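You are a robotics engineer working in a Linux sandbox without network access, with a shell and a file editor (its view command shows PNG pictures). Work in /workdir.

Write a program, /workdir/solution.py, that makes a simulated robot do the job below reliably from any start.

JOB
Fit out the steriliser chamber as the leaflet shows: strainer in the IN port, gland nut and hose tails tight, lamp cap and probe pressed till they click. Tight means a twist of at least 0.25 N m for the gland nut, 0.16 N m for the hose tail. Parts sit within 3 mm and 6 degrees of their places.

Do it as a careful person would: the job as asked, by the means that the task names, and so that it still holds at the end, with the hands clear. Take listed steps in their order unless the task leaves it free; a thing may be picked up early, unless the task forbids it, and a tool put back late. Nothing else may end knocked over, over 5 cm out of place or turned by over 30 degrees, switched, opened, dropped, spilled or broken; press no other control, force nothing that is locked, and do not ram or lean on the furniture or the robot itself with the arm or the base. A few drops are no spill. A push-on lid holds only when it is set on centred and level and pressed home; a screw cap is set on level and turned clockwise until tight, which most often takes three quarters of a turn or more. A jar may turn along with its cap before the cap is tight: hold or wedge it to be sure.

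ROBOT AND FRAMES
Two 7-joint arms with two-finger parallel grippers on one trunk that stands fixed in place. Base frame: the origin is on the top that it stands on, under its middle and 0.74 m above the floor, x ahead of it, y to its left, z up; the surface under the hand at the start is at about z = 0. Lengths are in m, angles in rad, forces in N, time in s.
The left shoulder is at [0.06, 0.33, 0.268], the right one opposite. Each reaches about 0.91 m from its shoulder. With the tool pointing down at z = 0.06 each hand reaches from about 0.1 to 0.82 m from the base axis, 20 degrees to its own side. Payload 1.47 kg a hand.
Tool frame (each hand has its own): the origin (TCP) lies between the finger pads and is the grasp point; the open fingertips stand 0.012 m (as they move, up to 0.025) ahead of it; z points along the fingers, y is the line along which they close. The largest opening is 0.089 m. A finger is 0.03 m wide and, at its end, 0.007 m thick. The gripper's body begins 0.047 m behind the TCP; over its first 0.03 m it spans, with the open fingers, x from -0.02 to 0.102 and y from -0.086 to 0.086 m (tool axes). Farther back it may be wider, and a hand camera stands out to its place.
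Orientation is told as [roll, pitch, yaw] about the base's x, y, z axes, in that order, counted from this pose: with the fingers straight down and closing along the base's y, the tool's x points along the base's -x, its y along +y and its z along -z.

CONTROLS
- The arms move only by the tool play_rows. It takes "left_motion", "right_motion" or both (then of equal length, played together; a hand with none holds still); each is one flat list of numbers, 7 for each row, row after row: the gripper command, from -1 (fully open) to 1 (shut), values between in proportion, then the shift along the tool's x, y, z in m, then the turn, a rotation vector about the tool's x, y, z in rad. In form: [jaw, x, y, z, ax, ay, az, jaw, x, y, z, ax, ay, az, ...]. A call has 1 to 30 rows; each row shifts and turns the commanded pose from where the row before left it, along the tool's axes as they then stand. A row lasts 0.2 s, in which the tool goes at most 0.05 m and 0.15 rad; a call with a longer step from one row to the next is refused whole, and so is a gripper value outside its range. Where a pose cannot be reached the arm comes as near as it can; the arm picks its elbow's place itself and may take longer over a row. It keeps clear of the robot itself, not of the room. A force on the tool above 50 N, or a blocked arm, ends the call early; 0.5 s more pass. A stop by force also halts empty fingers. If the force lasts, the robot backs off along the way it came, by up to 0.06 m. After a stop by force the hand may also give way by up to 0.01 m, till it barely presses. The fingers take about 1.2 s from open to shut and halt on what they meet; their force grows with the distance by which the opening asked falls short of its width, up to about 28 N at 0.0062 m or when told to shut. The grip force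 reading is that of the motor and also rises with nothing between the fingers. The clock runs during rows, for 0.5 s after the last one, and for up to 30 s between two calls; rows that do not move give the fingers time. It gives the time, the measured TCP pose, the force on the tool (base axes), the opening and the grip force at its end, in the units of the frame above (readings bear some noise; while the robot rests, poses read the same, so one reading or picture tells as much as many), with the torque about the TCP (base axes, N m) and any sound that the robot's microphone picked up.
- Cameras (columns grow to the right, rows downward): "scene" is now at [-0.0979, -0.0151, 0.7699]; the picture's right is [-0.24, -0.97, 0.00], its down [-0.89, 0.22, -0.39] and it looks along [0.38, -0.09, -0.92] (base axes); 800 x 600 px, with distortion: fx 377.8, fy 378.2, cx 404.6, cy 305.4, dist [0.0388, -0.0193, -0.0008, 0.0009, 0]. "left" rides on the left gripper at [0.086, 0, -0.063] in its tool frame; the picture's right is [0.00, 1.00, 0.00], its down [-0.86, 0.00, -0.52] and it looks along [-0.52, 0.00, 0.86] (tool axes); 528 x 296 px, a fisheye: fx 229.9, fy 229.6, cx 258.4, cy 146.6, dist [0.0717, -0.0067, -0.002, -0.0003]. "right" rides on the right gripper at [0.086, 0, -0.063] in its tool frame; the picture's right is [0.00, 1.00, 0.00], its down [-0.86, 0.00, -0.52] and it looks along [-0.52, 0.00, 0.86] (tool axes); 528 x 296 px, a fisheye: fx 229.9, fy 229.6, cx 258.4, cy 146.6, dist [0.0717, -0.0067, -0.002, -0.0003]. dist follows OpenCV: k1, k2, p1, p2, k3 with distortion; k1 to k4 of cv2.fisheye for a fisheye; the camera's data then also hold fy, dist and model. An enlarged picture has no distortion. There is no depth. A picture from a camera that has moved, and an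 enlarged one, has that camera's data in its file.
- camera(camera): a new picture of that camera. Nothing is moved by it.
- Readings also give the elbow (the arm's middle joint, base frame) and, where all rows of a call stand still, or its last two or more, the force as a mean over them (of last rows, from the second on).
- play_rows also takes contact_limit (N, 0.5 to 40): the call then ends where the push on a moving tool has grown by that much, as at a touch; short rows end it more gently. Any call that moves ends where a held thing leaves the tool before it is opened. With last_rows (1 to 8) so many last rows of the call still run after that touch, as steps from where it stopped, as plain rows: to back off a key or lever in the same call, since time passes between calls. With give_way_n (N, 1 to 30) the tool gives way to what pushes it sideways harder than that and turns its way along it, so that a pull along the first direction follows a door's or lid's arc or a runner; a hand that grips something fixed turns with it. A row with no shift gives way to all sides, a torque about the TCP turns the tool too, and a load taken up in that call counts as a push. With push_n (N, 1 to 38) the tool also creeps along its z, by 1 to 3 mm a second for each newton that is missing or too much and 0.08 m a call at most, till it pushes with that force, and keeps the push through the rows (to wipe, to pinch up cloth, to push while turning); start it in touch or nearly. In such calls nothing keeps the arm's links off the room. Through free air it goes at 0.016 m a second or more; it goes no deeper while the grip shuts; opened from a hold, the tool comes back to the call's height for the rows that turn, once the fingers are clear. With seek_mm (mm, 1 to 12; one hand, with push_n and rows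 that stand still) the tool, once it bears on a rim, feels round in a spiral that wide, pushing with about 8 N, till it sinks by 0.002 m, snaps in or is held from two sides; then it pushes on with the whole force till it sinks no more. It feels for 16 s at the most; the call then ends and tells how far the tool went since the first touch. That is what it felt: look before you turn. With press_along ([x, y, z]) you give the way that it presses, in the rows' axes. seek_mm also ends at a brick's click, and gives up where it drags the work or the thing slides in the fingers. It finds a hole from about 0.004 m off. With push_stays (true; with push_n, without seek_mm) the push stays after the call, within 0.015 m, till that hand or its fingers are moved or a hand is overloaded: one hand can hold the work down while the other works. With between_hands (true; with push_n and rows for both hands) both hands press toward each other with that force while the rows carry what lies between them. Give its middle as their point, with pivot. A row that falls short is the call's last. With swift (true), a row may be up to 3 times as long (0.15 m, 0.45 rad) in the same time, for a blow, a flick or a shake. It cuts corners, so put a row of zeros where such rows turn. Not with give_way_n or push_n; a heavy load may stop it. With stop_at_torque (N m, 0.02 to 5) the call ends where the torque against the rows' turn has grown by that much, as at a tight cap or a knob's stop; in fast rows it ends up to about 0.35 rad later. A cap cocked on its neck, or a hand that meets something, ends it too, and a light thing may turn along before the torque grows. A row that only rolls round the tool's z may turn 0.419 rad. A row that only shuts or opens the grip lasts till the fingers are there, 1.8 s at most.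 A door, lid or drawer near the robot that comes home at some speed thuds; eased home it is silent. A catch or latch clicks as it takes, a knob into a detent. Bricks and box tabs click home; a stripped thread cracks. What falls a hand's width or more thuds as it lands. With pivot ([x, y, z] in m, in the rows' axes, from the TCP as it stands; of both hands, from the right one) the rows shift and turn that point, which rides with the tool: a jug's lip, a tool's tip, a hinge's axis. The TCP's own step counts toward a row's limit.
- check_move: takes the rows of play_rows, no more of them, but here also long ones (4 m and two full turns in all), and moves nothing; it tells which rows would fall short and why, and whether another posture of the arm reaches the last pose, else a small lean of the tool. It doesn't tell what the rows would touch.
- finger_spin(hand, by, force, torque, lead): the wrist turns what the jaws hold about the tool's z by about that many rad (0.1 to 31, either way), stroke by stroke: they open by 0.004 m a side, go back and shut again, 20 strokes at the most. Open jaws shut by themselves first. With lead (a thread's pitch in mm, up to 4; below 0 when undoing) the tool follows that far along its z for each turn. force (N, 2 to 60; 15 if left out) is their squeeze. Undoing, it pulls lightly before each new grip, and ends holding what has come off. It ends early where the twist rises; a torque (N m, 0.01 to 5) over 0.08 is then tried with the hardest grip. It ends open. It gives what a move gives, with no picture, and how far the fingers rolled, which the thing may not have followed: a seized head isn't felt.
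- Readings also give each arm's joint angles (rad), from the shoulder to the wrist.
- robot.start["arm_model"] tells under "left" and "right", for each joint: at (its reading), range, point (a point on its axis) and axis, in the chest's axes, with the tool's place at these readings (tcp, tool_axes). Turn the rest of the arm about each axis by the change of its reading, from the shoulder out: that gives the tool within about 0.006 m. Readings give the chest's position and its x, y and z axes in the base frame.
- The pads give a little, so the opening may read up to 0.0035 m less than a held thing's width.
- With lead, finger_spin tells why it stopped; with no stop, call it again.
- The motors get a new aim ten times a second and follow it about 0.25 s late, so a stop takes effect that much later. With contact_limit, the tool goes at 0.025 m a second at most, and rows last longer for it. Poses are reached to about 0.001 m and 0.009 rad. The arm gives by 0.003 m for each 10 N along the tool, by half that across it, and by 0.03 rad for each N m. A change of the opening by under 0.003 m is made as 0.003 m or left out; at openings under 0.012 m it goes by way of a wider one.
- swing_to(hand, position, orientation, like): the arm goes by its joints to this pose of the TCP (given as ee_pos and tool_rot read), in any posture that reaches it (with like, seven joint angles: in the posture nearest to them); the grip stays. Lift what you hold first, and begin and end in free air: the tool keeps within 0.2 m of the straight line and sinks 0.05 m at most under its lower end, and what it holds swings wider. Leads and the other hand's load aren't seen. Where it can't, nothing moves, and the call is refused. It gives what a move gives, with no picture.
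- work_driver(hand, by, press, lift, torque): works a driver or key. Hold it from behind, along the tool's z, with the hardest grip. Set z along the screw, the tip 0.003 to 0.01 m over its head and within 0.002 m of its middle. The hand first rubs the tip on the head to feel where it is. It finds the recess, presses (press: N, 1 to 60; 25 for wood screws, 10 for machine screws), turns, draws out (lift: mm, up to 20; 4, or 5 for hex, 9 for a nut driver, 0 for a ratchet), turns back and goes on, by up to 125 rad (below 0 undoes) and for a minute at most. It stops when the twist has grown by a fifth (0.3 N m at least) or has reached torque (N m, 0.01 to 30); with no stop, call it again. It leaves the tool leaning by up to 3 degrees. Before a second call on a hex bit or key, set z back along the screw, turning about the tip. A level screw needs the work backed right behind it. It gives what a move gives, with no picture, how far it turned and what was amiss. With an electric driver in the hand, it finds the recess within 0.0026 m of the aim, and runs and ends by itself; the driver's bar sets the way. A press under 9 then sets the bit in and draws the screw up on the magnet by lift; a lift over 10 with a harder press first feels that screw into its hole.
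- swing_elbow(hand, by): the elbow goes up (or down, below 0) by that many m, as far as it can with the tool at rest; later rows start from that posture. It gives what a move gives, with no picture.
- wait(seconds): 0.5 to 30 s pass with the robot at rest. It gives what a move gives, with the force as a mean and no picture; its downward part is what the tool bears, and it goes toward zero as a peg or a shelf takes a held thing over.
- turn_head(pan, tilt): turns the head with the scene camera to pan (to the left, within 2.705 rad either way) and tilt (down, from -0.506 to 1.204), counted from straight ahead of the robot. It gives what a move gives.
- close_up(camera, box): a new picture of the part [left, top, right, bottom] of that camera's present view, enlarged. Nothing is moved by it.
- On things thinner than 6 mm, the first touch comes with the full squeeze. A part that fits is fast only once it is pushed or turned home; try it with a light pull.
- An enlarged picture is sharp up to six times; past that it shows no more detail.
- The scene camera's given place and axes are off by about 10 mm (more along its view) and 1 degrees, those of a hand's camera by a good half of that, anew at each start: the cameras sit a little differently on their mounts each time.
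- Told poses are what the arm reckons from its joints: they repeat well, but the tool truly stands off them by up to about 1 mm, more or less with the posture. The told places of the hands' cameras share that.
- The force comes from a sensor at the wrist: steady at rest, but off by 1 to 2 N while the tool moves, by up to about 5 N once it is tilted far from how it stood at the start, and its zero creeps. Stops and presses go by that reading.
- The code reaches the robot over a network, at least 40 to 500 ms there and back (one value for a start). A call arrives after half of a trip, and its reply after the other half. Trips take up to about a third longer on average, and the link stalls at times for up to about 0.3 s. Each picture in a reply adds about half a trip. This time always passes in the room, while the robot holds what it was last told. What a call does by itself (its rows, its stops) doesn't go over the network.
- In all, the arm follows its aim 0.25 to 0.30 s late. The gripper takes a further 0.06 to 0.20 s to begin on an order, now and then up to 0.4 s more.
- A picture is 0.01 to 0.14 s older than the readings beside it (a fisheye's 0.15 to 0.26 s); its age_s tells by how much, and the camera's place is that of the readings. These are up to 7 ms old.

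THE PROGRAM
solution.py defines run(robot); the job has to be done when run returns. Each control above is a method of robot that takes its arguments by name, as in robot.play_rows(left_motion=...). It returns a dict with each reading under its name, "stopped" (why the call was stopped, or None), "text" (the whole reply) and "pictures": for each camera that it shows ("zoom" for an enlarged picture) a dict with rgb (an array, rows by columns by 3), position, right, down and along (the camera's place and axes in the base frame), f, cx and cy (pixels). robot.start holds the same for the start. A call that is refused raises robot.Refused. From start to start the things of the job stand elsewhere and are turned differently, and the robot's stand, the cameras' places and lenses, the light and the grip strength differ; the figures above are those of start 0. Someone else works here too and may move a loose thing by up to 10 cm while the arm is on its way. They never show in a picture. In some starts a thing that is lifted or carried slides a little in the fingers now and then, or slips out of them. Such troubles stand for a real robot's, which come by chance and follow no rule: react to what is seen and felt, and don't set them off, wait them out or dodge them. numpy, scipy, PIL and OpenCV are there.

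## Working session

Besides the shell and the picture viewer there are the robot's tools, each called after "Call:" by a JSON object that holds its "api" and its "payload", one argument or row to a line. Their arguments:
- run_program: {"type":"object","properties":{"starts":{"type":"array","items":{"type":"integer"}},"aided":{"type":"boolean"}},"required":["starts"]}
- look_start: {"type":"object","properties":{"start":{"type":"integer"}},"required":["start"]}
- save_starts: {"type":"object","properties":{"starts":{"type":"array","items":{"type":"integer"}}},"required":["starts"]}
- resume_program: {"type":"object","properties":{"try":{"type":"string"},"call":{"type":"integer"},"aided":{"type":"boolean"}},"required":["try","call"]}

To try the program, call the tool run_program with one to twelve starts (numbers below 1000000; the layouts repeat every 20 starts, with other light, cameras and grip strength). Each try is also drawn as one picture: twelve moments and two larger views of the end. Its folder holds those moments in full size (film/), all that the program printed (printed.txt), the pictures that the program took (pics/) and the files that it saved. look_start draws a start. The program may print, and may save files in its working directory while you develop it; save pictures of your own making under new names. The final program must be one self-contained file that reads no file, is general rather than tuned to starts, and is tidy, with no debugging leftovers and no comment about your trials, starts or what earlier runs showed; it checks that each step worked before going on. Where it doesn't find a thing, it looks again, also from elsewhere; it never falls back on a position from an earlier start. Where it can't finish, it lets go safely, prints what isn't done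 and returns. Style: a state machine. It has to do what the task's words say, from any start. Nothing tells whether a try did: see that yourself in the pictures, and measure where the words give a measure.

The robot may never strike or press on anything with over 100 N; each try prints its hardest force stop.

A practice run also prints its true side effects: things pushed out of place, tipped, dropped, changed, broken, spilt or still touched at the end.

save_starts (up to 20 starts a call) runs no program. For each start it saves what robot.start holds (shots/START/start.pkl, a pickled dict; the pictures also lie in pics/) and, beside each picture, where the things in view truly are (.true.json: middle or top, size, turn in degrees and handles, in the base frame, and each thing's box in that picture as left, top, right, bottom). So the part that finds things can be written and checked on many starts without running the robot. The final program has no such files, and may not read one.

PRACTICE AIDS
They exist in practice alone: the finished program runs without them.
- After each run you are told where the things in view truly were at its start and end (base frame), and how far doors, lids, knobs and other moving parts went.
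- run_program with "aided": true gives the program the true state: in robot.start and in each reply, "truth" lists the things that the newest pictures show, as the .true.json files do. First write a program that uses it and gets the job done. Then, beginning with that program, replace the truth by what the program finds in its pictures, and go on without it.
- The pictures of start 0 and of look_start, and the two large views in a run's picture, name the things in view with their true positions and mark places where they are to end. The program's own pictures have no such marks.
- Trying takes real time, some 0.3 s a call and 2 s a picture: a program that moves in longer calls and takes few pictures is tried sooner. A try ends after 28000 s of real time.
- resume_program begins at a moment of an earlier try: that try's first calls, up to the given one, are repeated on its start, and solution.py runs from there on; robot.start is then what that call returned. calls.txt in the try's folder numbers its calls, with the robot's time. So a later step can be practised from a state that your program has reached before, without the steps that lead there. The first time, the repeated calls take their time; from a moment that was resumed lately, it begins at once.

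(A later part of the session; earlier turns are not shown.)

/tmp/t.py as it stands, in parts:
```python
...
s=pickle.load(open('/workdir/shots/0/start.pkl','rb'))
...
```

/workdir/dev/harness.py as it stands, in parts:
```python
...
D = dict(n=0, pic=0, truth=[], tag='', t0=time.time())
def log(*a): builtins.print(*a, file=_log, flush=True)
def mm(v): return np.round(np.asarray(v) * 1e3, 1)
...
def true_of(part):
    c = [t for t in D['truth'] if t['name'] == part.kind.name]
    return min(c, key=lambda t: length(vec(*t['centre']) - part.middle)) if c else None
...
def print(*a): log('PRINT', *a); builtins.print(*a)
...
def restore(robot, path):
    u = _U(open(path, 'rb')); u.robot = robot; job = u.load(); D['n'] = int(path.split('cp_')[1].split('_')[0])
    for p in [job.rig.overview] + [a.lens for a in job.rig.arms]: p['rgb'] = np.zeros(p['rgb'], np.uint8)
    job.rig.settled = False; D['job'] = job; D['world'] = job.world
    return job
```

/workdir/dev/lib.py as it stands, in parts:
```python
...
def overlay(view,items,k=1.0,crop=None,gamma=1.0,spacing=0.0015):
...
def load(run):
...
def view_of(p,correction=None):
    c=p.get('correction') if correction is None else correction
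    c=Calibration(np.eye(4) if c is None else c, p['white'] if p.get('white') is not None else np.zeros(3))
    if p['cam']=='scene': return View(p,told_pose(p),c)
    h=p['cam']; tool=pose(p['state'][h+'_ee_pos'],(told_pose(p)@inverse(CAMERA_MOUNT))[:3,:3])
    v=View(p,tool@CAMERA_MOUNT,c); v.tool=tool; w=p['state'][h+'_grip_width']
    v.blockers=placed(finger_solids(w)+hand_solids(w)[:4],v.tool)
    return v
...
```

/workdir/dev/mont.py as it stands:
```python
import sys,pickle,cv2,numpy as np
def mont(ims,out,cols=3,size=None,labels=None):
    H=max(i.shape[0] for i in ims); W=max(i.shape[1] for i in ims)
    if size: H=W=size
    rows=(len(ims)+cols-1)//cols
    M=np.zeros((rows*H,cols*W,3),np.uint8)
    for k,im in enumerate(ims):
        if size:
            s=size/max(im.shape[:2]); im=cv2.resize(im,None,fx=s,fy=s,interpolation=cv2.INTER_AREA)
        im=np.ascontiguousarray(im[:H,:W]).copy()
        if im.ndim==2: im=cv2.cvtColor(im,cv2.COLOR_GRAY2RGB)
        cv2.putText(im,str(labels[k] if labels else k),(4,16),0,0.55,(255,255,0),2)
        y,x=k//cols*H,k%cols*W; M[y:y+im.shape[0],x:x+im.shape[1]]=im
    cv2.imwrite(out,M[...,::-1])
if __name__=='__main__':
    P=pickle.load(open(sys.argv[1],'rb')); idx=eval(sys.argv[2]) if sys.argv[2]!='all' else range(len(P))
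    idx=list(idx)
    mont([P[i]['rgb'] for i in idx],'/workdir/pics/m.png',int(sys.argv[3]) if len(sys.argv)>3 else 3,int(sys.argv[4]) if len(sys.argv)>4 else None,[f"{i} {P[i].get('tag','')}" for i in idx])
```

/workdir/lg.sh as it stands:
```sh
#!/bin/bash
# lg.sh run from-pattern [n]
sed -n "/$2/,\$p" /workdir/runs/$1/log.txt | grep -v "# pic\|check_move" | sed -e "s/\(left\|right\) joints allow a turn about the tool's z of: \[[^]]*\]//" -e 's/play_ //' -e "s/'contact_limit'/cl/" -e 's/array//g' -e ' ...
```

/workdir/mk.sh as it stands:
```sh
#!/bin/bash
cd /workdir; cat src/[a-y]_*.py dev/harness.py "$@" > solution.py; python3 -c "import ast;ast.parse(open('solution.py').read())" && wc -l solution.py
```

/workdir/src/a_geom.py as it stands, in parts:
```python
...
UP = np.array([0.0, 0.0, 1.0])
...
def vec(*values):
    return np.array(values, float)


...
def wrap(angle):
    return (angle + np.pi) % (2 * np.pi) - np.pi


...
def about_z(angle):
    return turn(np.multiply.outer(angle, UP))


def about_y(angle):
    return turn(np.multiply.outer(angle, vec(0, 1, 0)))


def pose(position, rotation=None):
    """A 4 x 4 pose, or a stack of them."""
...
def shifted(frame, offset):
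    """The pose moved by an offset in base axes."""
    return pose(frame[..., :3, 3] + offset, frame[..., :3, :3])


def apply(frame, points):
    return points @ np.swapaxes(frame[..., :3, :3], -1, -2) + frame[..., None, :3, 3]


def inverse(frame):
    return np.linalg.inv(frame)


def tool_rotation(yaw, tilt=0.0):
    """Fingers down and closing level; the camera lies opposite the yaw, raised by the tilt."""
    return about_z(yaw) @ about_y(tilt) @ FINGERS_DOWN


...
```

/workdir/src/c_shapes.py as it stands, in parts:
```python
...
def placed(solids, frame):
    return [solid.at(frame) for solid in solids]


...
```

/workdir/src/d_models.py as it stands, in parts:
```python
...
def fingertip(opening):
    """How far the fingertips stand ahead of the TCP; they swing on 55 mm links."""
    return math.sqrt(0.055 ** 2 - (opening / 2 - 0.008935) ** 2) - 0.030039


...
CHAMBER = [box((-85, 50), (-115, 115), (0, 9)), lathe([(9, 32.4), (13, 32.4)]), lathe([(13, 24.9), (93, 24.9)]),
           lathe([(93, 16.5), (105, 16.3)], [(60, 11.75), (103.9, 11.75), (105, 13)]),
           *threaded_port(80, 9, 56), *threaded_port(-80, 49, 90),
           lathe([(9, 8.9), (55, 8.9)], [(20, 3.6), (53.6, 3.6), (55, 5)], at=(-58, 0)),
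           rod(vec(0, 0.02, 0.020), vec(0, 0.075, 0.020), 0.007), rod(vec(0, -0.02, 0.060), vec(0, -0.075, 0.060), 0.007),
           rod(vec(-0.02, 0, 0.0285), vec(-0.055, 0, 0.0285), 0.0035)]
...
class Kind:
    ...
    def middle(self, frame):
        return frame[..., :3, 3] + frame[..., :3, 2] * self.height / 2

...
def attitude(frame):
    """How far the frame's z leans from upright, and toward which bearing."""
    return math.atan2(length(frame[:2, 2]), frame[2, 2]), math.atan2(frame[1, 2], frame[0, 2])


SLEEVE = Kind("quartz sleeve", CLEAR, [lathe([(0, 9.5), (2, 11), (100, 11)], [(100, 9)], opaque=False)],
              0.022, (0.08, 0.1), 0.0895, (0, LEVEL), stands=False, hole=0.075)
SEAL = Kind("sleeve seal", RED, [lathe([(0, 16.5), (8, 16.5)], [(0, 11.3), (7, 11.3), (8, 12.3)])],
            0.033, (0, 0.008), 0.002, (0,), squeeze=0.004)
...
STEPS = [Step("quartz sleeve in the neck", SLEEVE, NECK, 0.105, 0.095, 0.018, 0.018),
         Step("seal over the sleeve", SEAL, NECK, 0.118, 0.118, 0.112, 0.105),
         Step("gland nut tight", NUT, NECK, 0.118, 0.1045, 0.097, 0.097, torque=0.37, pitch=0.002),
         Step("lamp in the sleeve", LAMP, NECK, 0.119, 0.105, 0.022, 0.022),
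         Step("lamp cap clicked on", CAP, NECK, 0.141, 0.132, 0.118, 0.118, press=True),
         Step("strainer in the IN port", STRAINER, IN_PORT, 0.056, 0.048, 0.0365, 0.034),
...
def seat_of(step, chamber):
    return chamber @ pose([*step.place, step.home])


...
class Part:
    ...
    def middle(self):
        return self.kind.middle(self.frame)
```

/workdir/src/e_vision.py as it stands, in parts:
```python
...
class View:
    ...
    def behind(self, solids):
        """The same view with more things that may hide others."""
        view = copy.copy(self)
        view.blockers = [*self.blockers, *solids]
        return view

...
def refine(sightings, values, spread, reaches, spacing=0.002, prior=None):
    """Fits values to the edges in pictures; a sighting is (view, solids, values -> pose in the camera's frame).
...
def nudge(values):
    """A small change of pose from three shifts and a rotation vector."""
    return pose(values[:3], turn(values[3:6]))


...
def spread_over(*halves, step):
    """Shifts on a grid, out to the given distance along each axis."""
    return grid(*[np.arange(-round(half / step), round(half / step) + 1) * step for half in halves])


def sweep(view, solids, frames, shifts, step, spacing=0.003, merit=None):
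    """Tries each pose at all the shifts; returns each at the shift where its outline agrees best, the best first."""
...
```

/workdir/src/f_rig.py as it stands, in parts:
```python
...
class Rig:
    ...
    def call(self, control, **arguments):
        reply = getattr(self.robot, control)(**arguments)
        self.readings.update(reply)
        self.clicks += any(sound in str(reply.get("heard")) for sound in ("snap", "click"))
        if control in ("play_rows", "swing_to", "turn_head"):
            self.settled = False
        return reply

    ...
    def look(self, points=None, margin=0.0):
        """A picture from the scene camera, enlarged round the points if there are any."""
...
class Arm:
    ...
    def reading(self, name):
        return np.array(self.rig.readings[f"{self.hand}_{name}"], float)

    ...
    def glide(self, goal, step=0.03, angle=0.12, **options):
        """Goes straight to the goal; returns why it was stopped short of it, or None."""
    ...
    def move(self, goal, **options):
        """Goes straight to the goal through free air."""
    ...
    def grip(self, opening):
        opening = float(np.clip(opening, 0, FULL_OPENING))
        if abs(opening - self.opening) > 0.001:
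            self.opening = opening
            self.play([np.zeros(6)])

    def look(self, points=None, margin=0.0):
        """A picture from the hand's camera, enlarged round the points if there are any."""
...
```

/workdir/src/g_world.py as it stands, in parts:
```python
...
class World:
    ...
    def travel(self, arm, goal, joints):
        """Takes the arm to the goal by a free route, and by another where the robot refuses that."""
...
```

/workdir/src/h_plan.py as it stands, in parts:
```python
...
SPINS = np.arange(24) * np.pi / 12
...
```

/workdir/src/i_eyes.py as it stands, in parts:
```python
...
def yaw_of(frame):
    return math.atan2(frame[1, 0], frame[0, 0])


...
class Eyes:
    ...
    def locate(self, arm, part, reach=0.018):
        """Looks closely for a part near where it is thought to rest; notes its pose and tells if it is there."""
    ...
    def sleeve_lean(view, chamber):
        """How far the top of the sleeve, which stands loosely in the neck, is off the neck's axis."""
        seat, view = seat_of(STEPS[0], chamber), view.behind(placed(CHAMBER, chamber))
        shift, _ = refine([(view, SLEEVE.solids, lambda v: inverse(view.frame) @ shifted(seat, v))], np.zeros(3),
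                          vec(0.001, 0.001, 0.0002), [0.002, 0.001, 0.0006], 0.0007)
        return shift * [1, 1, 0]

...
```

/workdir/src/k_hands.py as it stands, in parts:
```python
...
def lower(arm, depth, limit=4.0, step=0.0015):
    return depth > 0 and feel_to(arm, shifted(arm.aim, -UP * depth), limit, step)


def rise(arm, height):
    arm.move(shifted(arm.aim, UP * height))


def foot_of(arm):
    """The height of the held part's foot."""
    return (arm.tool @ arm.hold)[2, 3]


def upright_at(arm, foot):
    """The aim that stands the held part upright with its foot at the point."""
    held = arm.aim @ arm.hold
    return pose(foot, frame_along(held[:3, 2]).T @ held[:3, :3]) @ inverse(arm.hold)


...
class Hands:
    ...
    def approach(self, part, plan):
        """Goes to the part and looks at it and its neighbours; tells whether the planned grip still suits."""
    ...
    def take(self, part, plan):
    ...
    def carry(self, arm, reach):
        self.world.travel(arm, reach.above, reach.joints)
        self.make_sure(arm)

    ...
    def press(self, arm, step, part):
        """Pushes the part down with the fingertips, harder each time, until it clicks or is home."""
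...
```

Call:
{"api": "resume_program", "payload": {
  "try": "022_start0",
  "call": 71,
  "aided": true
}}

```text
start 0: the program ran to its end; ended at 338 s after 126 calls; force stops 0; side effects: none; picture: runs/023_start0/film.png
truly, at the start (base frame, m): quartz sleeve middle [0.315, 0.234, 0.056], turned -81.0 degrees; sleeve seal middle [0.164, 0.012, 0.004], turned -90.0 degrees; purple lamp middle [0.324, 0.18, 0.065], turned -81.0 degrees; inlet strainer middle [0.093, 0.019, 0.016], turned 146.0 degrees; gland nut middle [0.183, -0.458, 0.011], turned 147.0 degrees; lamp cap middle [0.29, -0.334, 0.016], turned 112.0 degrees; hose tail middle [0.334, -0.213, 0.016], turned -102.0 degrees; hose tail middle [0.192, -0.082, 0.016], turned -137.0 degrees; temperature probe middle [0.417, 0.341, 0.01], turned 9.0 degrees; leaflet middle [0.536, -0.012, 0.133], turned -90.0 degrees; lamp block middle [0.327, 0.16, 0.014], turned -81.0 degrees
truly, at the end (base frame, m): quartz sleeve middle [0.32, -0.071, 0.068], turned -156.0 degrees; sleeve seal middle [0.166, 0.012, 0.004], turned -90.0 degrees; purple lamp middle [0.324, 0.18, 0.065], turned -81.0 degrees; inlet strainer middle [0.093, 0.019, 0.016], turned 146.0 degrees; gland nut middle [0.183, -0.458, 0.011], turned 147.0 degrees; lamp cap middle [0.29, -0.334, 0.016], turned 112.0 degrees; hose tail middle [0.334, -0.213, 0.016], turned -102.0 degrees; hose tail middle [0.192, -0.082, 0.016], turned -137.0 degrees; temperature probe middle [0.417, 0.341, 0.01], turned 9.0 degrees; lamp block middle [0.327, 0.16, 0.014], turned -81.0 degrees; leaflet middle [0.536, -0.012, 0.133], turned -90.0 degrees; parts box middle [0.58, -0.53, 0.058], turned -96.0 degrees
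```

```bash
cd /workdir && grep "^SEEN" runs/023_start0/log.txt | cut -c1-170; cd dev; python3 - <<'E'
from lib import *
P=[p for p in load('023_start0') if 'seen' in p['tag']]
mont([(255*(p['rgb']/255.)**0.75).astype(np.uint8) for p in P],'/workdir/pics/m.png',4,250,[p['tag'].split(':')[0] for p in P])
E
```

```text
SEEN 4 grip tool [164.6  12.6  24.8] w 0.0301 1.7 ([0.164, 0.012, 0.004], 0, [0.0, 0.008], [0.033, 0.033, 0.008])
SEEN 4 up4 tool [164.6  12.7  29.1] w 0.0296 2.3 ([0.164, 0.012, 0.004], 0, [0.0, 0.008], [0.033, 0.033, 0.008])
SEEN 4 up12 tool [164.5  13.   36.8] w 0.0288 0.0 ([0.164, 0.012, 0.004], 0, [0.0, 0.008], [0.033, 0.033, 0.008])
SEEN 4 wait tool [164.5  13.   36.8] w 0.0288 0.1 ([0.164, 0.012, 0.004], 0, [0.0, 0.008], [0.033, 0.033, 0.008])
SEEN 2 grip tool [164.8  12.2  24.8] w 0.0317 2.1 ([0.165, 0.012, 0.004], 0, [0.0, 0.008], [0.033, 0.033, 0.008])
SEEN 2 up4 tool [164.9  12.7  29.2] w 0.0317 1.7 ([0.165, 0.012, 0.008], 0, [0.004, 0.012], [0.033, 0.033, 0.008])
SEEN 2 up12 tool [164.8  12.5  37.1] w 0.0317 1.8 ([0.165, 0.012, 0.016], 0, [0.012, 0.02], [0.033, 0.033, 0.008])
SEEN 2 wait tool [164.8  12.5  37.1] w 0.0317 1.8 ([0.165, 0.012, 0.016], 0, [0.012, 0.02], [0.033, 0.033, 0.008])
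SEEN 6 grip tool [165.6  12.2  25. ] w 0.028 1.3 ([0.165, 0.011, 0.004], 0, [0.0, 0.008], [0.033, 0.033, 0.008])
SEEN 6 up4 tool [165.9  12.1  29.2] w 0.0275 2.4 ([0.165, 0.011, 0.004], 0, [0.0, 0.008], [0.033, 0.033, 0.008])
SEEN 6 up12 tool [165.9  12.   36.6] w 0.0264 0.0 ([0.165, 0.011, 0.004], 0, [0.0, 0.008], [0.033, 0.033, 0.008])
SEEN 6 wait tool [165.9  12.   36.6] w 0.0264 0.0 ([0.165, 0.011, 0.004], 0, [0.0, 0.008], [0.033, 0.033, 0.008])
SEEN 9 grip tool [165.5  12.   25.1] w 0.0243 1.9 ([0.165, 0.012, 0.004], 0, [0.0, 0.008], [0.033, 0.033, 0.008])
SEEN 9 up4 tool [165.4  11.9  29.1] w 0.0243 2.2 ([0.165, 0.011, 0.008], 0, [0.004, 0.012], [0.033, 0.033, 0.008])
SEEN 9 up12 tool [165.5  12.1  37. ] w 0.0243 1.6 ([0.165, 0.012, 0.016], 0, [0.012, 0.02], [0.033, 0.033, 0.008])
SEEN 9 wait tool [165.5  12.1  37. ] w 0.0243 1.6 ([0.165, 0.012, 0.016], 0, [0.012, 0.02], [0.033, 0.033, 0.008])
SEEN 13 grip tool [165.7  11.4  25.2] w 0.0203 5.0 ([0.165, 0.011, 0.004], 0, [0.0, 0.008], [0.033, 0.033, 0.008])
SEEN 13 up4 tool [165.7  12.4  28.9] w 0.0203 4.6 ([0.165, 0.012, 0.008], 0, [0.004, 0.012], [0.033, 0.033, 0.008])
SEEN 13 up12 tool [165.6  12.   36.9] w 0.0203 4.1 ([0.165, 0.012, 0.016], 0, [0.012, 0.02], [0.033, 0.033, 0.008])
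SEEN 13 wait tool [165.7  12.   36.9] w 0.0203 4.4 ([0.165, 0.012, 0.016], 0, [0.012, 0.02], [0.033, 0.033, 0.008])
```

View /workdir/pics/m.png

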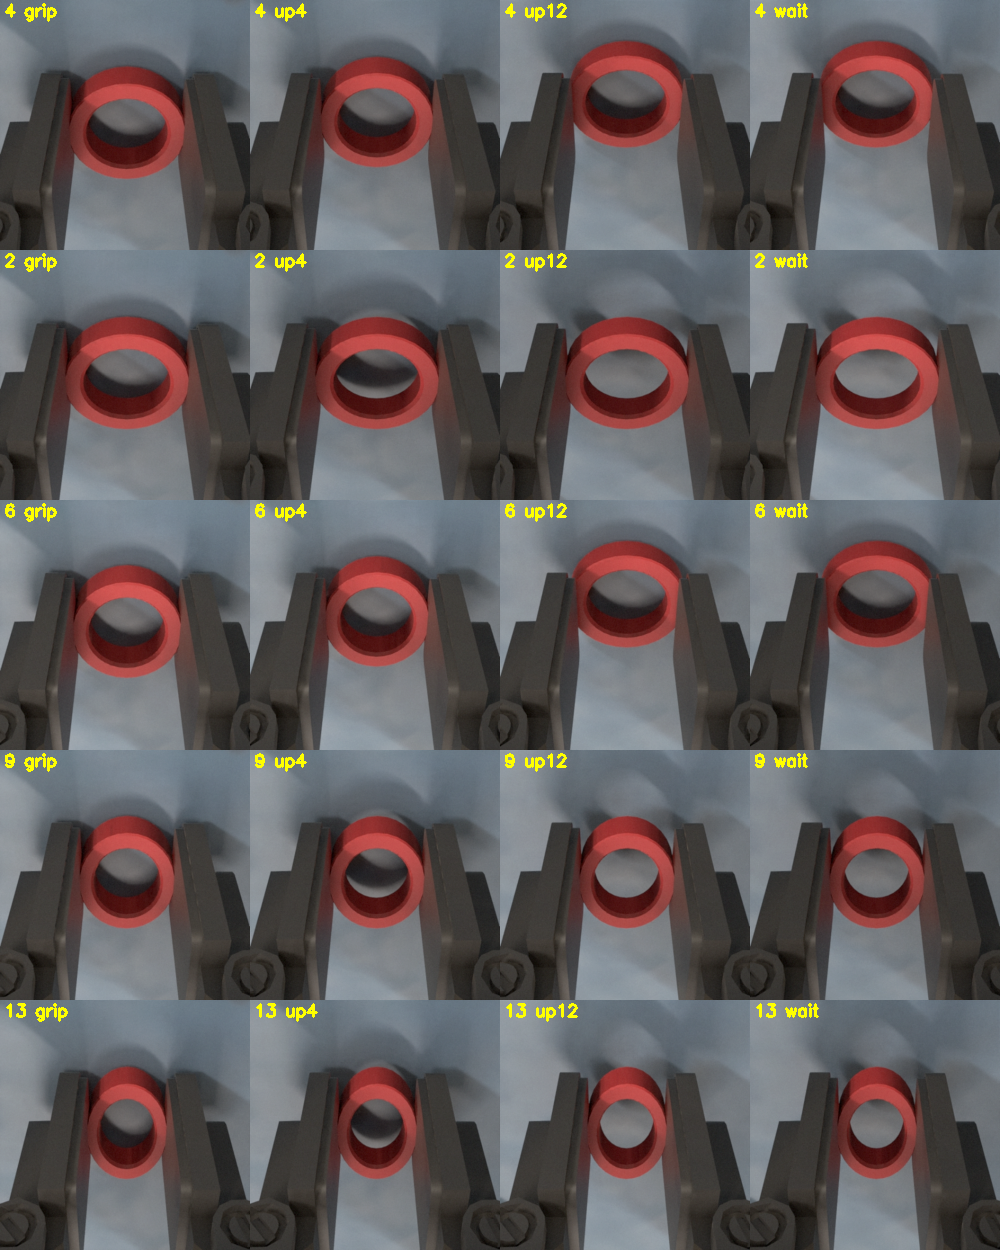

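```bash
cd /workdir && cat > dev/x1.py <<'E'
def run(robot):
    job = restore(robot, '/workdir/runs/022_start0/cp_71_take.pkl')
    part, plan = job.moving, job.plan; arm = plan.arm
    def seen(tag):
        D['tag'] = tag
        arm.look(apply(arm.aim, UP[None] * 0.022), 0.032)
        t = true_of(Part(SEAL, pose(arm.tool[:3, 3])))
        log('SEEN', tag, 'tool', mm(arm.tool[:3, 3]), 'w', arm.width, arm.reading('finger_force'), t and (t['centre'], t['tilt'], t['foot_top_z']))
    for squeeze, up in ((1,1.2), (1.5,1.2), (2.5,1.2), (3,1.2), (3.5,1.2), (2,2.5), (2,3.5), (4,0.6), (4,2), (7,1.2), (8,1.2), (10,1.2), (10,3), (16,1.2)):
        arm.grip(plan.opening)
        job.world.travel(arm, plan.take.above, plan.take.joints)
        ok = job.eyes.locate(arm, part, 0.03)
        tool = pose([*part.middle[:2], plan.take.tool[2, 3]], plan.take.tool[:3, :3])
        arm.move(shifted(tool, UP * 0.06)); arm.move(shifted(tool, UP * 0.01)); arm.move(tool)
        arm.grip(0.041)
        lower(arm, 0.006, 2.5, 0.0007); rise(arm, up / 1000)
        arm.grip(0.033 - squeeze / 1000)
        arm.move(shifted(arm.aim, UP * 0.012), step=0.006); seen(f'{squeeze}/{up} up12')
        a = arm.aim
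        for d in (1, -1): arm.move(shifted(a, vec(0, 0.03 * d, 0)), step=0.05)
        arm.move(a); seen(f'{squeeze}/{up} shaken')
        lower(arm, 0.012, 2.5)
        arm.grip(0.045)
        rise(arm, 0.05)
E
./mk.sh dev/x1.py
```

```text
2294 solution.py
```

Call:
{"api": "resume_program", "payload": {
  "try": "022_start0",
  "call": 71,
  "aided": true
}}

```text
start 0: the program ran to its end; ended at 542 s after 323 calls; force stops 0; side effects: none; picture: runs/024_start0/film.png
truly, at the start (base frame, m): quartz sleeve middle [0.315, 0.234, 0.056], turned -81.0 degrees; sleeve seal middle [0.164, 0.012, 0.004], turned -90.0 degrees; purple lamp middle [0.324, 0.18, 0.065], turned -81.0 degrees; inlet strainer middle [0.093, 0.019, 0.016], turned 146.0 degrees; gland nut middle [0.183, -0.458, 0.011], turned 147.0 degrees; lamp cap middle [0.29, -0.334, 0.016], turned 112.0 degrees; hose tail middle [0.334, -0.213, 0.016], turned -102.0 degrees; hose tail middle [0.192, -0.082, 0.016], turned -137.0 degrees; temperature probe middle [0.417, 0.341, 0.01], turned 9.0 degrees; leaflet middle [0.536, -0.012, 0.133], turned -90.0 degrees; lamp block middle [0.327, 0.16, 0.014], turned -81.0 degrees
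truly, at the end (base frame, m): quartz sleeve middle [0.32, -0.071, 0.068], turned -156.0 degrees; sleeve seal middle [0.166, 0.005, 0.004], turned -90.0 degrees; purple lamp middle [0.324, 0.18, 0.065], turned -81.0 degrees; inlet strainer middle [0.093, 0.019, 0.016], turned 146.0 degrees; gland nut middle [0.183, -0.458, 0.011], turned 147.0 degrees; lamp cap middle [0.29, -0.334, 0.016], turned 112.0 degrees; hose tail middle [0.334, -0.213, 0.016], turned -102.0 degrees; hose tail middle [0.192, -0.082, 0.016], turned -137.0 degrees; temperature probe middle [0.417, 0.341, 0.01], turned 9.0 degrees; lamp block middle [0.327, 0.16, 0.014], turned -81.0 degrees; leaflet middle [0.536, -0.012, 0.133], turned -90.0 degrees; parts box middle [0.58, -0.53, 0.058], turned -96.0 degrees
```

```bash
cd /workdir && grep "^SEEN" runs/024_start0/log.txt | cut -c1-170
```

```text
SEEN 1/1.2 up12 tool [164.3  12.6  36.5] w 0.032 0.1 ([0.164, 0.012, 0.004], 0, [0.0, 0.008])
SEEN 1/1.2 shaken tool [164.4  12.5  37.3] w 0.032 0.0 ([0.164, 0.012, 0.004], 0, [0.0, 0.008])
SEEN 1.5/1.2 up12 tool [165.1  12.9  36.6] w 0.032 0.0 ([0.165, 0.012, 0.004], 0, [0.0, 0.008])
SEEN 1.5/1.2 shaken tool [164.7  12.6  37. ] w 0.032 0.2 ([0.165, 0.012, 0.004], 0, [0.0, 0.008])
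SEEN 2.5/1.2 up12 tool [165.   12.5  36.8] w 0.0296 0.1 ([0.165, 0.012, 0.004], 0, [0.0, 0.008])
SEEN 2.5/1.2 shaken tool [165.3  12.5  36.5] w 0.0296 0.1 ([0.165, 0.012, 0.004], 0, [0.0, 0.008])
SEEN 3/1.2 up12 tool [165.1  12.6  36.4] w 0.0296 0.0 ([0.165, 0.012, 0.004], 0, [0.0, 0.008])
SEEN 3/1.2 shaken tool [165.3  12.5  36.8] w 0.0296 0.1 ([0.165, 0.012, 0.004], 0, [0.0, 0.008])
SEEN 3.5/1.2 up12 tool [165.8  12.6  36.7] w 0.0296 0.0 ([0.166, 0.012, 0.004], 0, [0.0, 0.008])
SEEN 3.5/1.2 shaken tool [165.5  12.3  36.6] w 0.0296 0.1 ([0.166, 0.012, 0.004], 0, [0.0, 0.008])
SEEN 2/2.5 up12 tool [166.1  13.1  38.2] w 0.0312 1.4 ([0.166, 0.012, 0.016], 0, [0.012, 0.02])
SEEN 2/2.5 shaken tool [165.9  12.6  38.2] w 0.0304 0.2 ([0.165, 0.011, 0.004], 0, [0.0, 0.008])
SEEN 2/3.5 up12 tool [165.5  12.   39.6] w 0.0312 1.9 ([0.166, 0.012, 0.016], 0, [0.012, 0.02])
SEEN 2/3.5 shaken tool [165.9  12.3  39. ] w 0.0304 0.1 ([0.165, 0.004, 0.004], 0, [0.0, 0.008])
SEEN 4/0.6 up12 tool [165.1   4.6  36.5] w 0.0301 0.1 ([0.165, 0.004, 0.004], 0, [0.0, 0.008])
SEEN 4/0.6 shaken tool [165.5   4.6  36. ] w 0.0301 0.1 ([0.165, 0.004, 0.004], 0, [0.0, 0.008])
SEEN 4/2 up12 tool [165.2   4.   37.9] w 0.0288 0.1 ([0.165, 0.004, 0.008], 15, [-0.002, 0.018])
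SEEN 4/2 shaken tool [165.2   4.3  37.8] w 0.0288 0.0 ([0.164, 0.005, 0.004], 0, [0.0, 0.008])
SEEN 7/1.2 up12 tool [165.    5.   36.8] w 0.0259 0.1 ([0.165, 0.004, 0.004], 0, [0.0, 0.008])
SEEN 7/1.2 shaken tool [164.9   5.3  36.6] w 0.0259 0.1 ([0.165, 0.004, 0.004], 0, [0.0, 0.008])
SEEN 8/1.2 up12 tool [165.2   4.8  36.8] w 0.0248 0.1 ([0.165, 0.005, 0.004], 0, [0.0, 0.008])
SEEN 8/1.2 shaken tool [164.9   4.4  36.8] w 0.0248 0.1 ([0.165, 0.005, 0.004], 0, [0.0, 0.008])
SEEN 10/1.2 up12 tool [165.6   5.9  36.7] w 0.0237 1.7 ([0.165, 0.005, 0.016], 0, [0.012, 0.02])
SEEN 10/1.2 shaken tool [165.8   5.9  37.2] w 0.0237 2.5 ([0.165, 0.005, 0.016], 0, [0.012, 0.02])
SEEN 10/3 up12 tool [165.8   6.   38.6] w 0.0237 2.2 ([0.165, 0.005, 0.016], 0, [0.012, 0.02])
SEEN 10/3 shaken tool [166.2   6.   38.6] w 0.0237 2.6 ([0.166, 0.005, 0.016], 0, [0.012, 0.02])
SEEN 16/1.2 up12 tool [166.4   5.2  37.1] w 0.0189 7.7 ([0.166, 0.004, 0.016], 0, [0.012, 0.02])
SEEN 16/1.2 shaken tool [166.2   5.8  37.2] w 0.0189 7.4 ([0.166, 0.005, 0.016], 0, [0.012, 0.02])
```

```bash
cd /workdir && cat > dev/x1.py <<'E'
def run(robot):
    job = restore(robot, '/workdir/runs/022_start0/cp_71_take.pkl')
    part, plan = job.moving, job.plan; arm = plan.arm
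    def seen(tag):
        D['tag'] = tag
        arm.look(apply(arm.aim, UP[None] * 0.026), 0.032)
        t = true_of(Part(SEAL, pose(arm.tool[:3, 3]))); s = [t for t in D['truth'] if t['name'] == SLEEVE.name]
        log('SEEN', tag, 'tool', mm(arm.tool[:3, 3]), 'w', arm.width, arm.reading('finger_force'), arm.force, t and (t['centre'], t['tilt'], t['foot_top_z']), s and (s[0]['centre'], s[0]['tilt']))
    SEAL.squeeze = 0.012
    job.hands.approach(part, plan); job.hands.take(part, plan)
    job.hands.carry(arm, plan.put); seen('above')
    mouth = apply(arm.chamber, vec(0, 0, 0.118)[None])[0]
    arm.move(upright_at(arm, mouth + UP * 0.003)); seen('3 over')
    lower(arm, 0.008, 2.5, 0.0007); seen('lowered')
    log('foot', foot_of(arm))
    for w in (0.026, 0.030, 0.034, 0.041):
        arm.grip(w); seen(f'open {w}')
    rise(arm, 0.02); seen('up')
    part.frame = pose(mouth - UP * 0.003); arm.part = None
    job.hands.press(arm, job.step, part); seen('pressed')
E
./mk.sh dev/x1.py
```

```text
2290 solution.py
```

Call:
{"api": "resume_program", "payload": {
  "try": "022_start0",
  "call": 71,
  "aided": true
}}

```text
start 0: the program ran to its end; ended at 235 s after 52 calls; force stops 0; side effects: none; picture: runs/025_start0/film.png
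truly, at the start (base frame, m): quartz sleeve middle [0.315, 0.234, 0.056], turned -81.0 degrees; sleeve seal middle [0.164, 0.012, 0.004], turned -90.0 degrees; purple lamp middle [0.324, 0.18, 0.065], turned -81.0 degrees; inlet strainer middle [0.093, 0.019, 0.016], turned 146.0 degrees; gland nut middle [0.183, -0.458, 0.011], turned 147.0 degrees; lamp cap middle [0.29, -0.334, 0.016], turned 112.0 degrees; hose tail middle [0.334, -0.213, 0.016], turned -102.0 degrees; hose tail middle [0.192, -0.082, 0.016], turned -137.0 degrees; temperature probe middle [0.417, 0.341, 0.01], turned 9.0 degrees; leaflet middle [0.536, -0.012, 0.133], turned -90.0 degrees; lamp block middle [0.327, 0.16, 0.014], turned -81.0 degrees
truly, at the end (base frame, m): quartz sleeve middle [0.32, -0.069, 0.068], turned -154.0 degrees; sleeve seal middle [0.323, -0.071, 0.117], turned -99.0 degrees; purple lamp middle [0.324, 0.18, 0.065], turned -81.0 degrees; inlet strainer middle [0.093, 0.019, 0.016], turned 146.0 degrees; gland nut middle [0.183, -0.458, 0.011], turned 147.0 degrees; lamp cap middle [0.29, -0.334, 0.016], turned 112.0 degrees; hose tail middle [0.334, -0.213, 0.016], turned -102.0 degrees; hose tail middle [0.192, -0.082, 0.016], turned -137.0 degrees; temperature probe middle [0.417, 0.341, 0.01], turned 9.0 degrees; leaflet middle [0.536, -0.012, 0.133], turned -90.0 degrees; lamp block middle [0.327, 0.16, 0.014], turned -81.0 degrees; parts box middle [0.58, -0.53, 0.058], turned -96.0 degrees
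```

```bash
cd /workdir && cat > dev/seen.py <<'E'
from lib import *
P=[p for r in sys.argv[3:] for p in load(r) if 'seen' in p['tag']]
mont([(255*(p['rgb']/255.)**0.75).astype(np.uint8) for p in P],'/workdir/pics/m.png',int(sys.argv[1]),int(sys.argv[2]),[p['tag'].split(':')[0] for p in P])
E
./lg.sh 025_start0 "SEEN above" 40 200; cd dev; python3 seen.py 5 220 025_start0
```

```text
SEEN above tool [319.7 -70.4 158.8] w 0.0221 2.8 [0.2 0.1 0.2] ([0.319,-0.071,0.137],0,[0.133,0.141]) ([0.32,-0.071,0.068],0)
 # 94 201.8 l (1,[-1.1,0.3,11.0],[0.0,0.0,0.0]) p [321.2,-69.8,147.6] [0.002,-0.002,0.527] F [0.3,-0.2,0.4] T [0.02,0.03,0.0] w 0.0221 2.3 
SEEN 3 over tool [321.1 -69.7 147.5] w 0.0221 3.5 [0.3 0. 0.3] ([0.321,-0.071,0.126],0,[0.122,0.13]) ([0.32,-0.071,0.068],0)
 # 97 206.2 l (12,[0.0,0.0,8.0],[0.0,0.0,0.0]) {cl: 2.5} p [321.4,-70.0,143.5] [0.002,-0.002,0.527] F [0.2,0.0,0.9] T [-0.01,0.02,0.01] w 0.0221 3.1 | stopped in row 10 (left hand): TOUCH
SEEN lowered tool [321.4 -70. 143.5] w 0.0221 2.7 [0.3 0.1 0.4] ([0.321,-0.071,0.122],0,[0.118,0.126]) ([0.32,-0.071,0.068],0)
foot 0.11706185568459682
 # 100 209.4 l (1,[0.0,0.0,0.0],[0.0,0.0,0.0]) p [321.4,-69.9,143.5] [0.002,-0.002,0.527] F [0.3,0.1,0.3] T [-0.01,0.04,0.01] w 0.0269 2.1 
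SEEN open 0.026 tool [321.4 -69.9 143.5] w 0.0275 1.6 [0.2 0.1 0.3] ([0.321,-0.071,0.122],0,[0.118,0.126]) ([0.32,-0.071,0.068],0)
 # 103 212.6 l (1,[0.0,0.0,0.0],[0.0,0.0,0.0]) p [321.4,-69.9,143.5] [0.002,-0.002,0.527] F [0.4,0.1,0.2] T [-0.02,0.04,0.01] w 0.0301 0.7 
SEEN open 0.03 tool [321.4 -70. 143.5] w 0.0301 0.4 [0.2 0.1 0.3] ([0.321,-0.071,0.121],5,[0.116,0.126]) ([0.32,-0.071,0.068],0)
 # 106 215.5 l (1,[0.0,0.0,0.0],[0.0,0.0,0.0]) p [321.4,-70.0,143.4] [0.002,-0.002,0.527] F [0.3,0.2,0.3] T [-0.03,0.03,0.01] w 0.0336 0.0 
SEEN open 0.034 tool [321.4 -70. 143.4] w 0.0336 0.1 [0.2 0.2 0.3] ([0.322,-0.072,0.117],32,[0.102,0.133]) ([0.32,-0.071,0.068],0)
 # 109 218.3 l (1,[0.0,0.0,0.0],[0.0,0.0,0.0]) p [321.4,-70.0,143.4] [0.002,-0.002,0.527] F [0.4,0.1,0.2] T [-0.02,0.06,0.01] w 0.0408 0.0 
SEEN open 0.041 tool [321.4 -70. 143.4] w 0.0408 0.0 [0.2 0.1 0.3] ([0.322,-0.072,0.117],32,[0.102,0.133]) ([0.32,-0.071,0.068],0)
 # 112 221.0 l (1,[0.0,0.0,-20.0],[0.0,0.0,0.0]) p [321.0,-69.5,164.0] [0.0,-0.001,0.527] F [0.6,0.1,0.4] T [-0.02,0.08,0.01] w 0.0408 0.1 
SEEN up tool [321. -69.5 163.6] w 0.0408 0.0 [0.4 0. 0. ] ([0.322,-0.072,0.117],32,[0.102,0.133]) ([0.32,-0.071,0.068],0)
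 # 115 224.2 l (1,[0.0,0.0,0.0],[0.0,0.0,0.0]) p [321.0,-69.5,163.6] [0.002,-0.001,0.527] F [0.3,0.0,0.1] T [0.0,0.05,0.02] w 0.0248 0.1 
 # 117 225.8 l (3,[0.0,0.0,-0.3],[0.0,0.0,-0.26]) p [321.0,-69.5,163.5] [0.002,-0.002,0.784] F [0.1,0.0,0.2] T [-0.01,0.01,0.0] w 0.0248 0.0 
 # 118 226.8 l (1,[0.0,0.0,10.0],[0.0,0.0,0.0]) p [321.0,-69.4,153.0] [0.004,-0.002,0.784] F [0.4,0.2,-0.1] T [-0.02,0.06,-0.01] w 0.0248 0.1 
 # 119 229.8 l (16,[0.0,0.0,16.0],[0.0,0.0,0.0]) {cl: 4} p [321.1,-69.9,145.1] [0.002,-0.002,0.784] F [0.2,0.1,0.2] T [0.0,0.04,0.01] w 0.0248 0.0 | stopped in row 11 (left hand): TOUCH
 # 120 232.2 l (8,[0.0,0.0,7.3],[0.0,0.0,0.0]) {cl: 8} p [320.9,-69.6,140.5] [0.0,-0.002,0.784] F [-0.6,1.4,4.3] T [-0.01,0.07,0.01] w 0.0253 0.7 
 # 121 233.2 l (1,[0.0,0.0,-26.0],[0.0,0.0,0.0]) p [321.0,-69.0,164.0] [0.002,-0.002,0.784] F [0.3,-0.2,0.0] T [0.04,0.03,0.0] w 0.0248 0.0 
PRESSED seal over the sleeve 2.7 0
SEEN pressed tool [321.2 -69.5 164.5] w 0.0248 0.1 [0.3 0. 0.4] ([0.323,-0.071,0.117],32,[0.102,0.133]) ([0.32,-0.069,0.068],0)
```

View /workdir/pics/m.png

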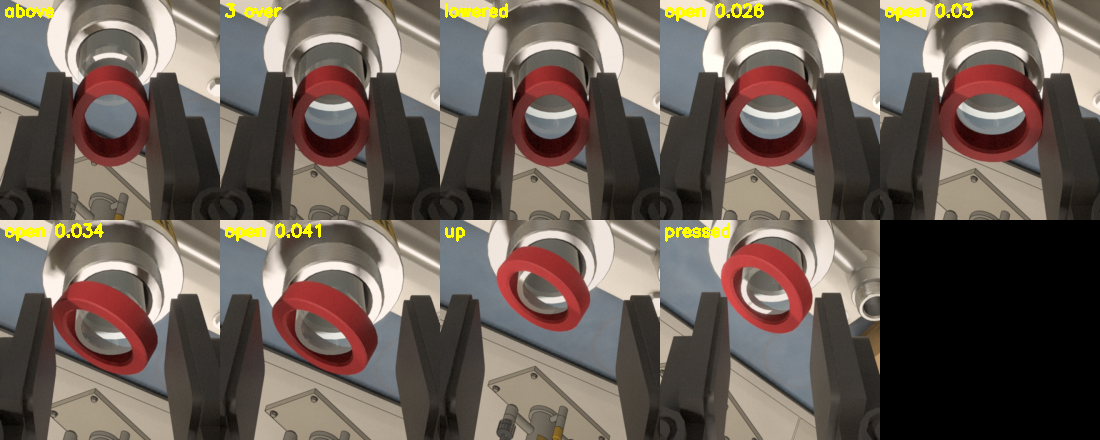

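```bash
cd /workdir && cat > dev/s2.py <<'E'
from lib import *
P=[p for p in load('025_start0') if 'seen' in p['tag']]
ims=[]
for p in P[:5]:
    v=view_of(p); ch=p['chamber']; w=p['state']['left_grip_width']
    hold=p['hold']; to=inverse(v.frame)@v.tool
    def rel(x): return to@pose(hold[:3,3])@nudge(x)@pose([0,0,0],hold[:3,:3])@np.diag([1,x[6],1,1])
    x,s=refine([(v,SEAL.solids,rel)],[0,0,0,0,0,0,w/0.033],vec(.0015,.0005,.0015,.02,.05,.001,.03),[0.002,0.0012,0.0008,0.0005],0.0007)
    F=v.frame@rel(x)
    v2=v.behind(placed(SEAL.solids,v.tool@hold))
    sh,s2=refine([(v2,CHAMBER,lambda u:inverse(v.frame)@shifted(ch,u))],np.zeros(3),vec(.002,.002,.0007),[0.003,0.0015,0.0008],0.001)
    c2=shifted(ch,sh); lean=Eyes.sleeve_lean(v2,c2)
    print(p['tag'][:10],round(s,2),x.round(4),'ring',(F[:3,3]*1e3).round(1),'neck',(c2[:3,3]*1e3).round(1),round(s2,2),'lean',(lean*1e3).round(1))
    ims.append(overlay(v,[(SEAL.solids,F),(SLEEVE.solids,shifted(seat_of(STEPS[0],c2),lean)),(CHAMBER[3:4],c2)],1.6,gamma=0.7))
mont(ims[:2],'/workdir/pics/m.png',2,640,['',''])
print(P[0]['rgb'].shape)
E
cd dev; python3 s2.py
```

```text
above:<mod 0.49 [-0.0007  0.     -0.0007  0.0007  0.0127  0.      0.6789] ring [320.3 -70.  133.1] neck [321.  -68.9  -0.6] 0.55 lean [-0.2 -0.6 -0. ]
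3 over:<mo 0.47 [-0.0007  0.     -0.0007  0.0007  0.0114  0.      0.6803] ring [321.8 -69.3 121.8] neck [321.2 -68.7  -0.7] 0.51 lean [ 0.1 -0.3 -0. ]
lowered:<m 0.48 [-0.0007  0.     -0.0007  0.0002  0.0129  0.      0.6796] ring [322.1 -69.6 117.8] neck [321.5 -68.7  -0.7] 0.49 lean [ 0.2 -0.2  0. ]
open 0.026 0.48 [-0.0009  0.     -0.0006 -0.0005  0.0157  0.      0.8284] ring [322.3 -69.4 117.6] neck [321.5 -68.7  -0.6] 0.52 lean [ 0.2 -0.2  0. ]
open 0.03: 0.41 [-0.0005 -0.0001 -0.0002 -0.002   0.0191 -0.      0.9127] ring [321.9 -69.8 117.2] neck [321.6 -68.7  -0.6] 0.52 lean [ 0.2 -0.3 -0. ]
(528, 528, 3)
```

View /workdir/pics/m.png

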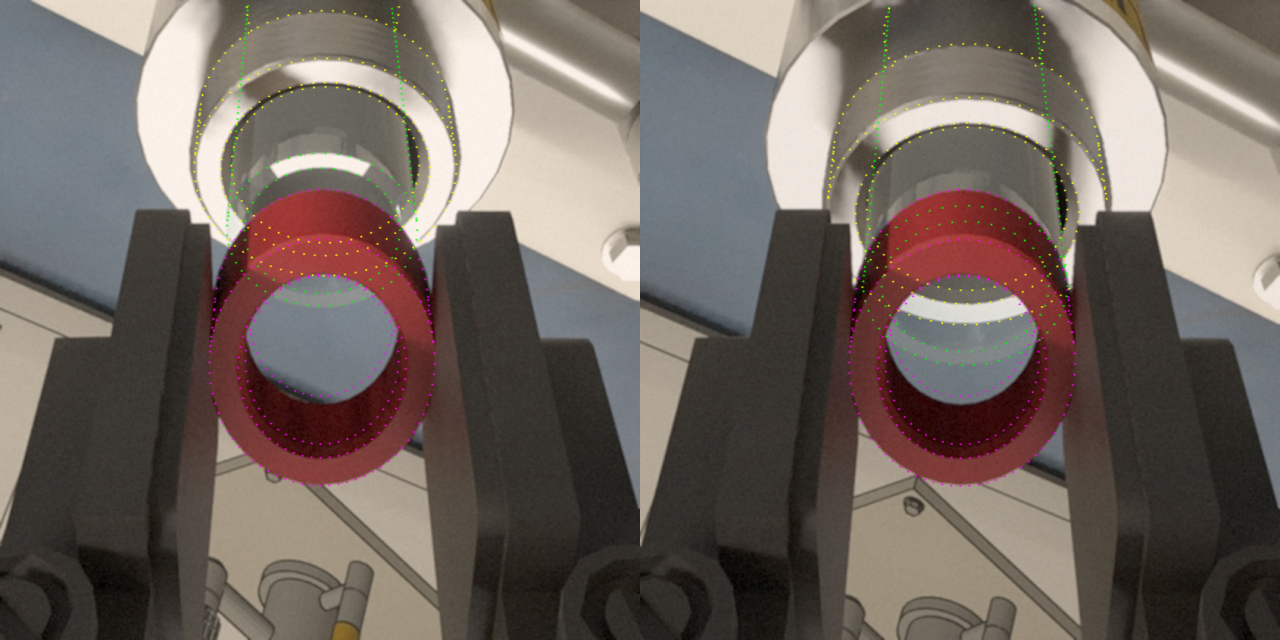

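```bash
cd /workdir && grep -n "SEEN up" -B3 runs/025_start0/log.txt | cut -c1-100; wc -l runs/025_start0/calls.txt; tail -n 14 runs/025_start0/calls.txt | head -6; cat > dev/x1.py <<'E'
def run(robot):
    job = restore(robot, '/workdir/runs/022_start0/cp_71_take.pkl')
    part, plan = job.moving, job.plan; arm = plan.arm
    job.rig.call('wait', seconds=0.5); arm.aim = arm.tool; arm.opening = 0.041
    def seen(tag):
        D['tag'] = tag
        v = arm.look(vec(0.32, -0.07, 0.115), 0.032)
        t = true_of(Part(SEAL, pose(arm.tool[:3, 3]))); s = [t for t in D['truth'] if t['name'] == SLEEVE.name]
        log('SEEN', tag, 'tool', mm(arm.tool[:3, 3]), 'w', arm.width, arm.reading('finger_force'), arm.force, t and (t['centre'], t['tilt'], t['foot_top_z']), s and (s[0]['centre'], s[0]['tilt']))
        return v
    v = seen('up')
    top = apply(arm.chamber, vec(0, 0, 0.118)[None])[0]
    frames = [pose(top + 0.003 * vec(math.cos(b), math.sin(b), -0.3), about_z(b) @ about_y(0.56)) @ pose(-UP * 0.004) for b in SPINS]
    f = sweep(v, SEAL.solids, frames, spread_over(0.002, 0.002, 0.002, step=0.001), 0.001, 0.001)[0]
    x, s = refine([(v, SEAL.solids, lambda x: inverse(v.frame) @ f @ nudge(x))], np.zeros(6), vec(.002, .002, .002, .1, .1, .001), [0.002, 0.001, 0.0007], 0.001)
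    f = f @ nudge(x); lean, b = attitude(f)
    log('FIT', s, mm(SEAL.middle(f) - top), np.degrees([lean, b]))
    low = vec(math.cos(b), math.sin(b), 0)
    yaw = min([b, b + np.pi], key=lambda y: abs(wrap(y - yaw_of(arm.aim) - np.pi)))
    arm.grip(0.0)
    tip = fingertip(0.0)
    arm.move(pose(top + UP * (tip + 0.02) + 0.002 * low, tool_rotation(yaw)))
    lower(arm, 0.014, 1.5, 0.0007); seen('touch')
    for i in range(7):
        st = arm.glide(shifted(arm.aim, -UP * 0.0012 - 0.001 * low), step=0.001, contact_limit=5); seen(f'step {i}')
    rise(arm, 0.02); seen('end')
E
./mk.sh dev/x1.py
```

```text
41-SEEN open 0.041 tool [321.4 -70.  143.4] w 0.0408 0.0 [0.2 0.1 0.3] ([0.322, -0.072, 0.117], 32, 
42-  # 112 221.0 play_ l (1, [0.0, 0.0, -20.0], [0.0, 0.0, 0.0])  p [321.0, -69.5, 164.0] [0.0, -0.0
43-  # pic 11 call 114 up:<module>>run>seen
44:SEEN up tool [321.  -69.5 163.6] w 0.0408 0.0 [0.4 0.  0. ] ([0.322, -0.072, 0.117], 32, [0.102, 
123 runs/025_start0/calls.txt
110 219.6 s wait
111 219.9 s close_up
112 221.0 s play_rows
113 222.3 s wait
114 222.6 s close_up
115 224.2 s play_rows
2296 solution.py
```

Call:
{"api": "resume_program", "payload": {
  "try": "025_start0",
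  "call": 114,
  "aided": true
}}

```text
start 0: the program ran to its end; ended at 259 s after 32 calls; force stops 0; side effects: none; picture: runs/026_start0/film.png
truly, at the start (base frame, m): quartz sleeve middle [0.315, 0.234, 0.056], turned -81.0 degrees; sleeve seal middle [0.164, 0.012, 0.004], turned -90.0 degrees; purple lamp middle [0.324, 0.18, 0.065], turned -81.0 degrees; inlet strainer middle [0.093, 0.019, 0.016], turned 146.0 degrees; gland nut middle [0.183, -0.458, 0.011], turned 147.0 degrees; lamp cap middle [0.29, -0.334, 0.016], turned 112.0 degrees; hose tail middle [0.334, -0.213, 0.016], turned -102.0 degrees; hose tail middle [0.192, -0.082, 0.016], turned -137.0 degrees; temperature probe middle [0.417, 0.341, 0.01], turned 9.0 degrees; leaflet middle [0.536, -0.012, 0.133], turned -90.0 degrees; lamp block middle [0.327, 0.16, 0.014], turned -81.0 degrees
truly, at the end (base frame, m): quartz sleeve middle [0.321, -0.07, 0.068], turned -150.0 degrees; sleeve seal middle [0.321, -0.069, 0.114], turned -89.0 degrees; purple lamp middle [0.324, 0.18, 0.065], turned -81.0 degrees; inlet strainer middle [0.093, 0.019, 0.016], turned 146.0 degrees; gland nut middle [0.183, -0.458, 0.011], turned 147.0 degrees; lamp cap middle [0.29, -0.334, 0.016], turned 112.0 degrees; hose tail middle [0.334, -0.213, 0.016], turned -102.0 degrees; hose tail middle [0.192, -0.082, 0.016], turned -137.0 degrees; temperature probe middle [0.417, 0.341, 0.01], turned 9.0 degrees; leaflet middle [0.536, -0.012, 0.133], turned -90.0 degrees; lamp block middle [0.327, 0.16, 0.014], turned -81.0 degrees; parts box middle [0.58, -0.53, 0.058], turned -96.0 degrees
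```

```bash
cd /workdir && grep "^SEEN\|^FIT\|TOUCH" runs/026_start0/log.txt | cut -c1-170; cd dev; python3 seen.py 5 220 026_start0
```

```text
SEEN up tool [320.8 -69.5 163.6] w 0.0408 0.1 [0.3 0.  0.2] ([0.322, -0.072, 0.117], 32, [0.102, 0.133]) ([0.32, -0.071, 0.068], 0)
FIT 0.5749866286244579 [ 2.6 -1.5 -1.7] [ 32.6982 -33.8845]
  # 77 234.2 play_ l (21, [0.0, 0.0, 14.0], [0.0, 0.0, 0.0]) {'contact_limit': 1.5} p [322.6, -70.5, 152.9] [0.0, 0.0, -0.592] F [0.2, 0.1, 0.7] T [-0.01, 0.04, 0.0] w 0.
SEEN touch tool [322.7 -70.6 152.9] w 0.0 21.8 [0.3 0.1 0.4] ([0.323, -0.072, 0.117], 31, [0.103, 0.132]) ([0.32, -0.071, 0.068], 0)
SEEN step 0 tool [321.6 -70.3 152.6] w 0.0 21.9 [-0.1  0.6  2. ] ([0.323, -0.072, 0.118], 25, [0.105, 0.131]) ([0.32, -0.071, 0.068], 0)
SEEN step 1 tool [321.1 -69.3 150.4] w 0.0 17.7 [0.5 0.1 0.4] ([0.322, -0.069, 0.117], 22, [0.106, 0.129]) ([0.321, -0.07, 0.068], 0)
SEEN step 2 tool [320.1 -69.5 149.8] w 0.0 18.2 [0.3 0.2 0.4] ([0.322, -0.069, 0.117], 22, [0.105, 0.129]) ([0.32, -0.07, 0.068], 0)
SEEN step 3 tool [319.2 -68.4 148.7] w 0.0 17.6 [0.3 0.2 0.5] ([0.321, -0.069, 0.117], 21, [0.105, 0.129]) ([0.321, -0.07, 0.068], 0)
SEEN step 4 tool [318.3 -67.6 147.5] w 0.0 18.0 [0.3 0.  0.4] ([0.321, -0.069, 0.116], 18, [0.105, 0.127]) ([0.321, -0.07, 0.068], 0)
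SEEN step 5 tool [317.5 -67.2 146.1] w 0.0 18.5 [0.3 0.1 0.2] ([0.321, -0.069, 0.115], 16, [0.105, 0.125]) ([0.321, -0.07, 0.068], 0)
SEEN step 6 tool [317.  -66.6 144.9] w 0.0 18.3 [ 0.5 -0.1  0.4] ([0.321, -0.069, 0.114], 14, [0.105, 0.124]) ([0.321, -0.07, 0.068], 0)
SEEN end tool [316.9 -66.3 164.4] w 0.0 18.0 [0.2 0.1 0.2] ([0.321, -0.069, 0.114], 14, [0.105, 0.124]) ([0.321, -0.07, 0.068], 0)
```

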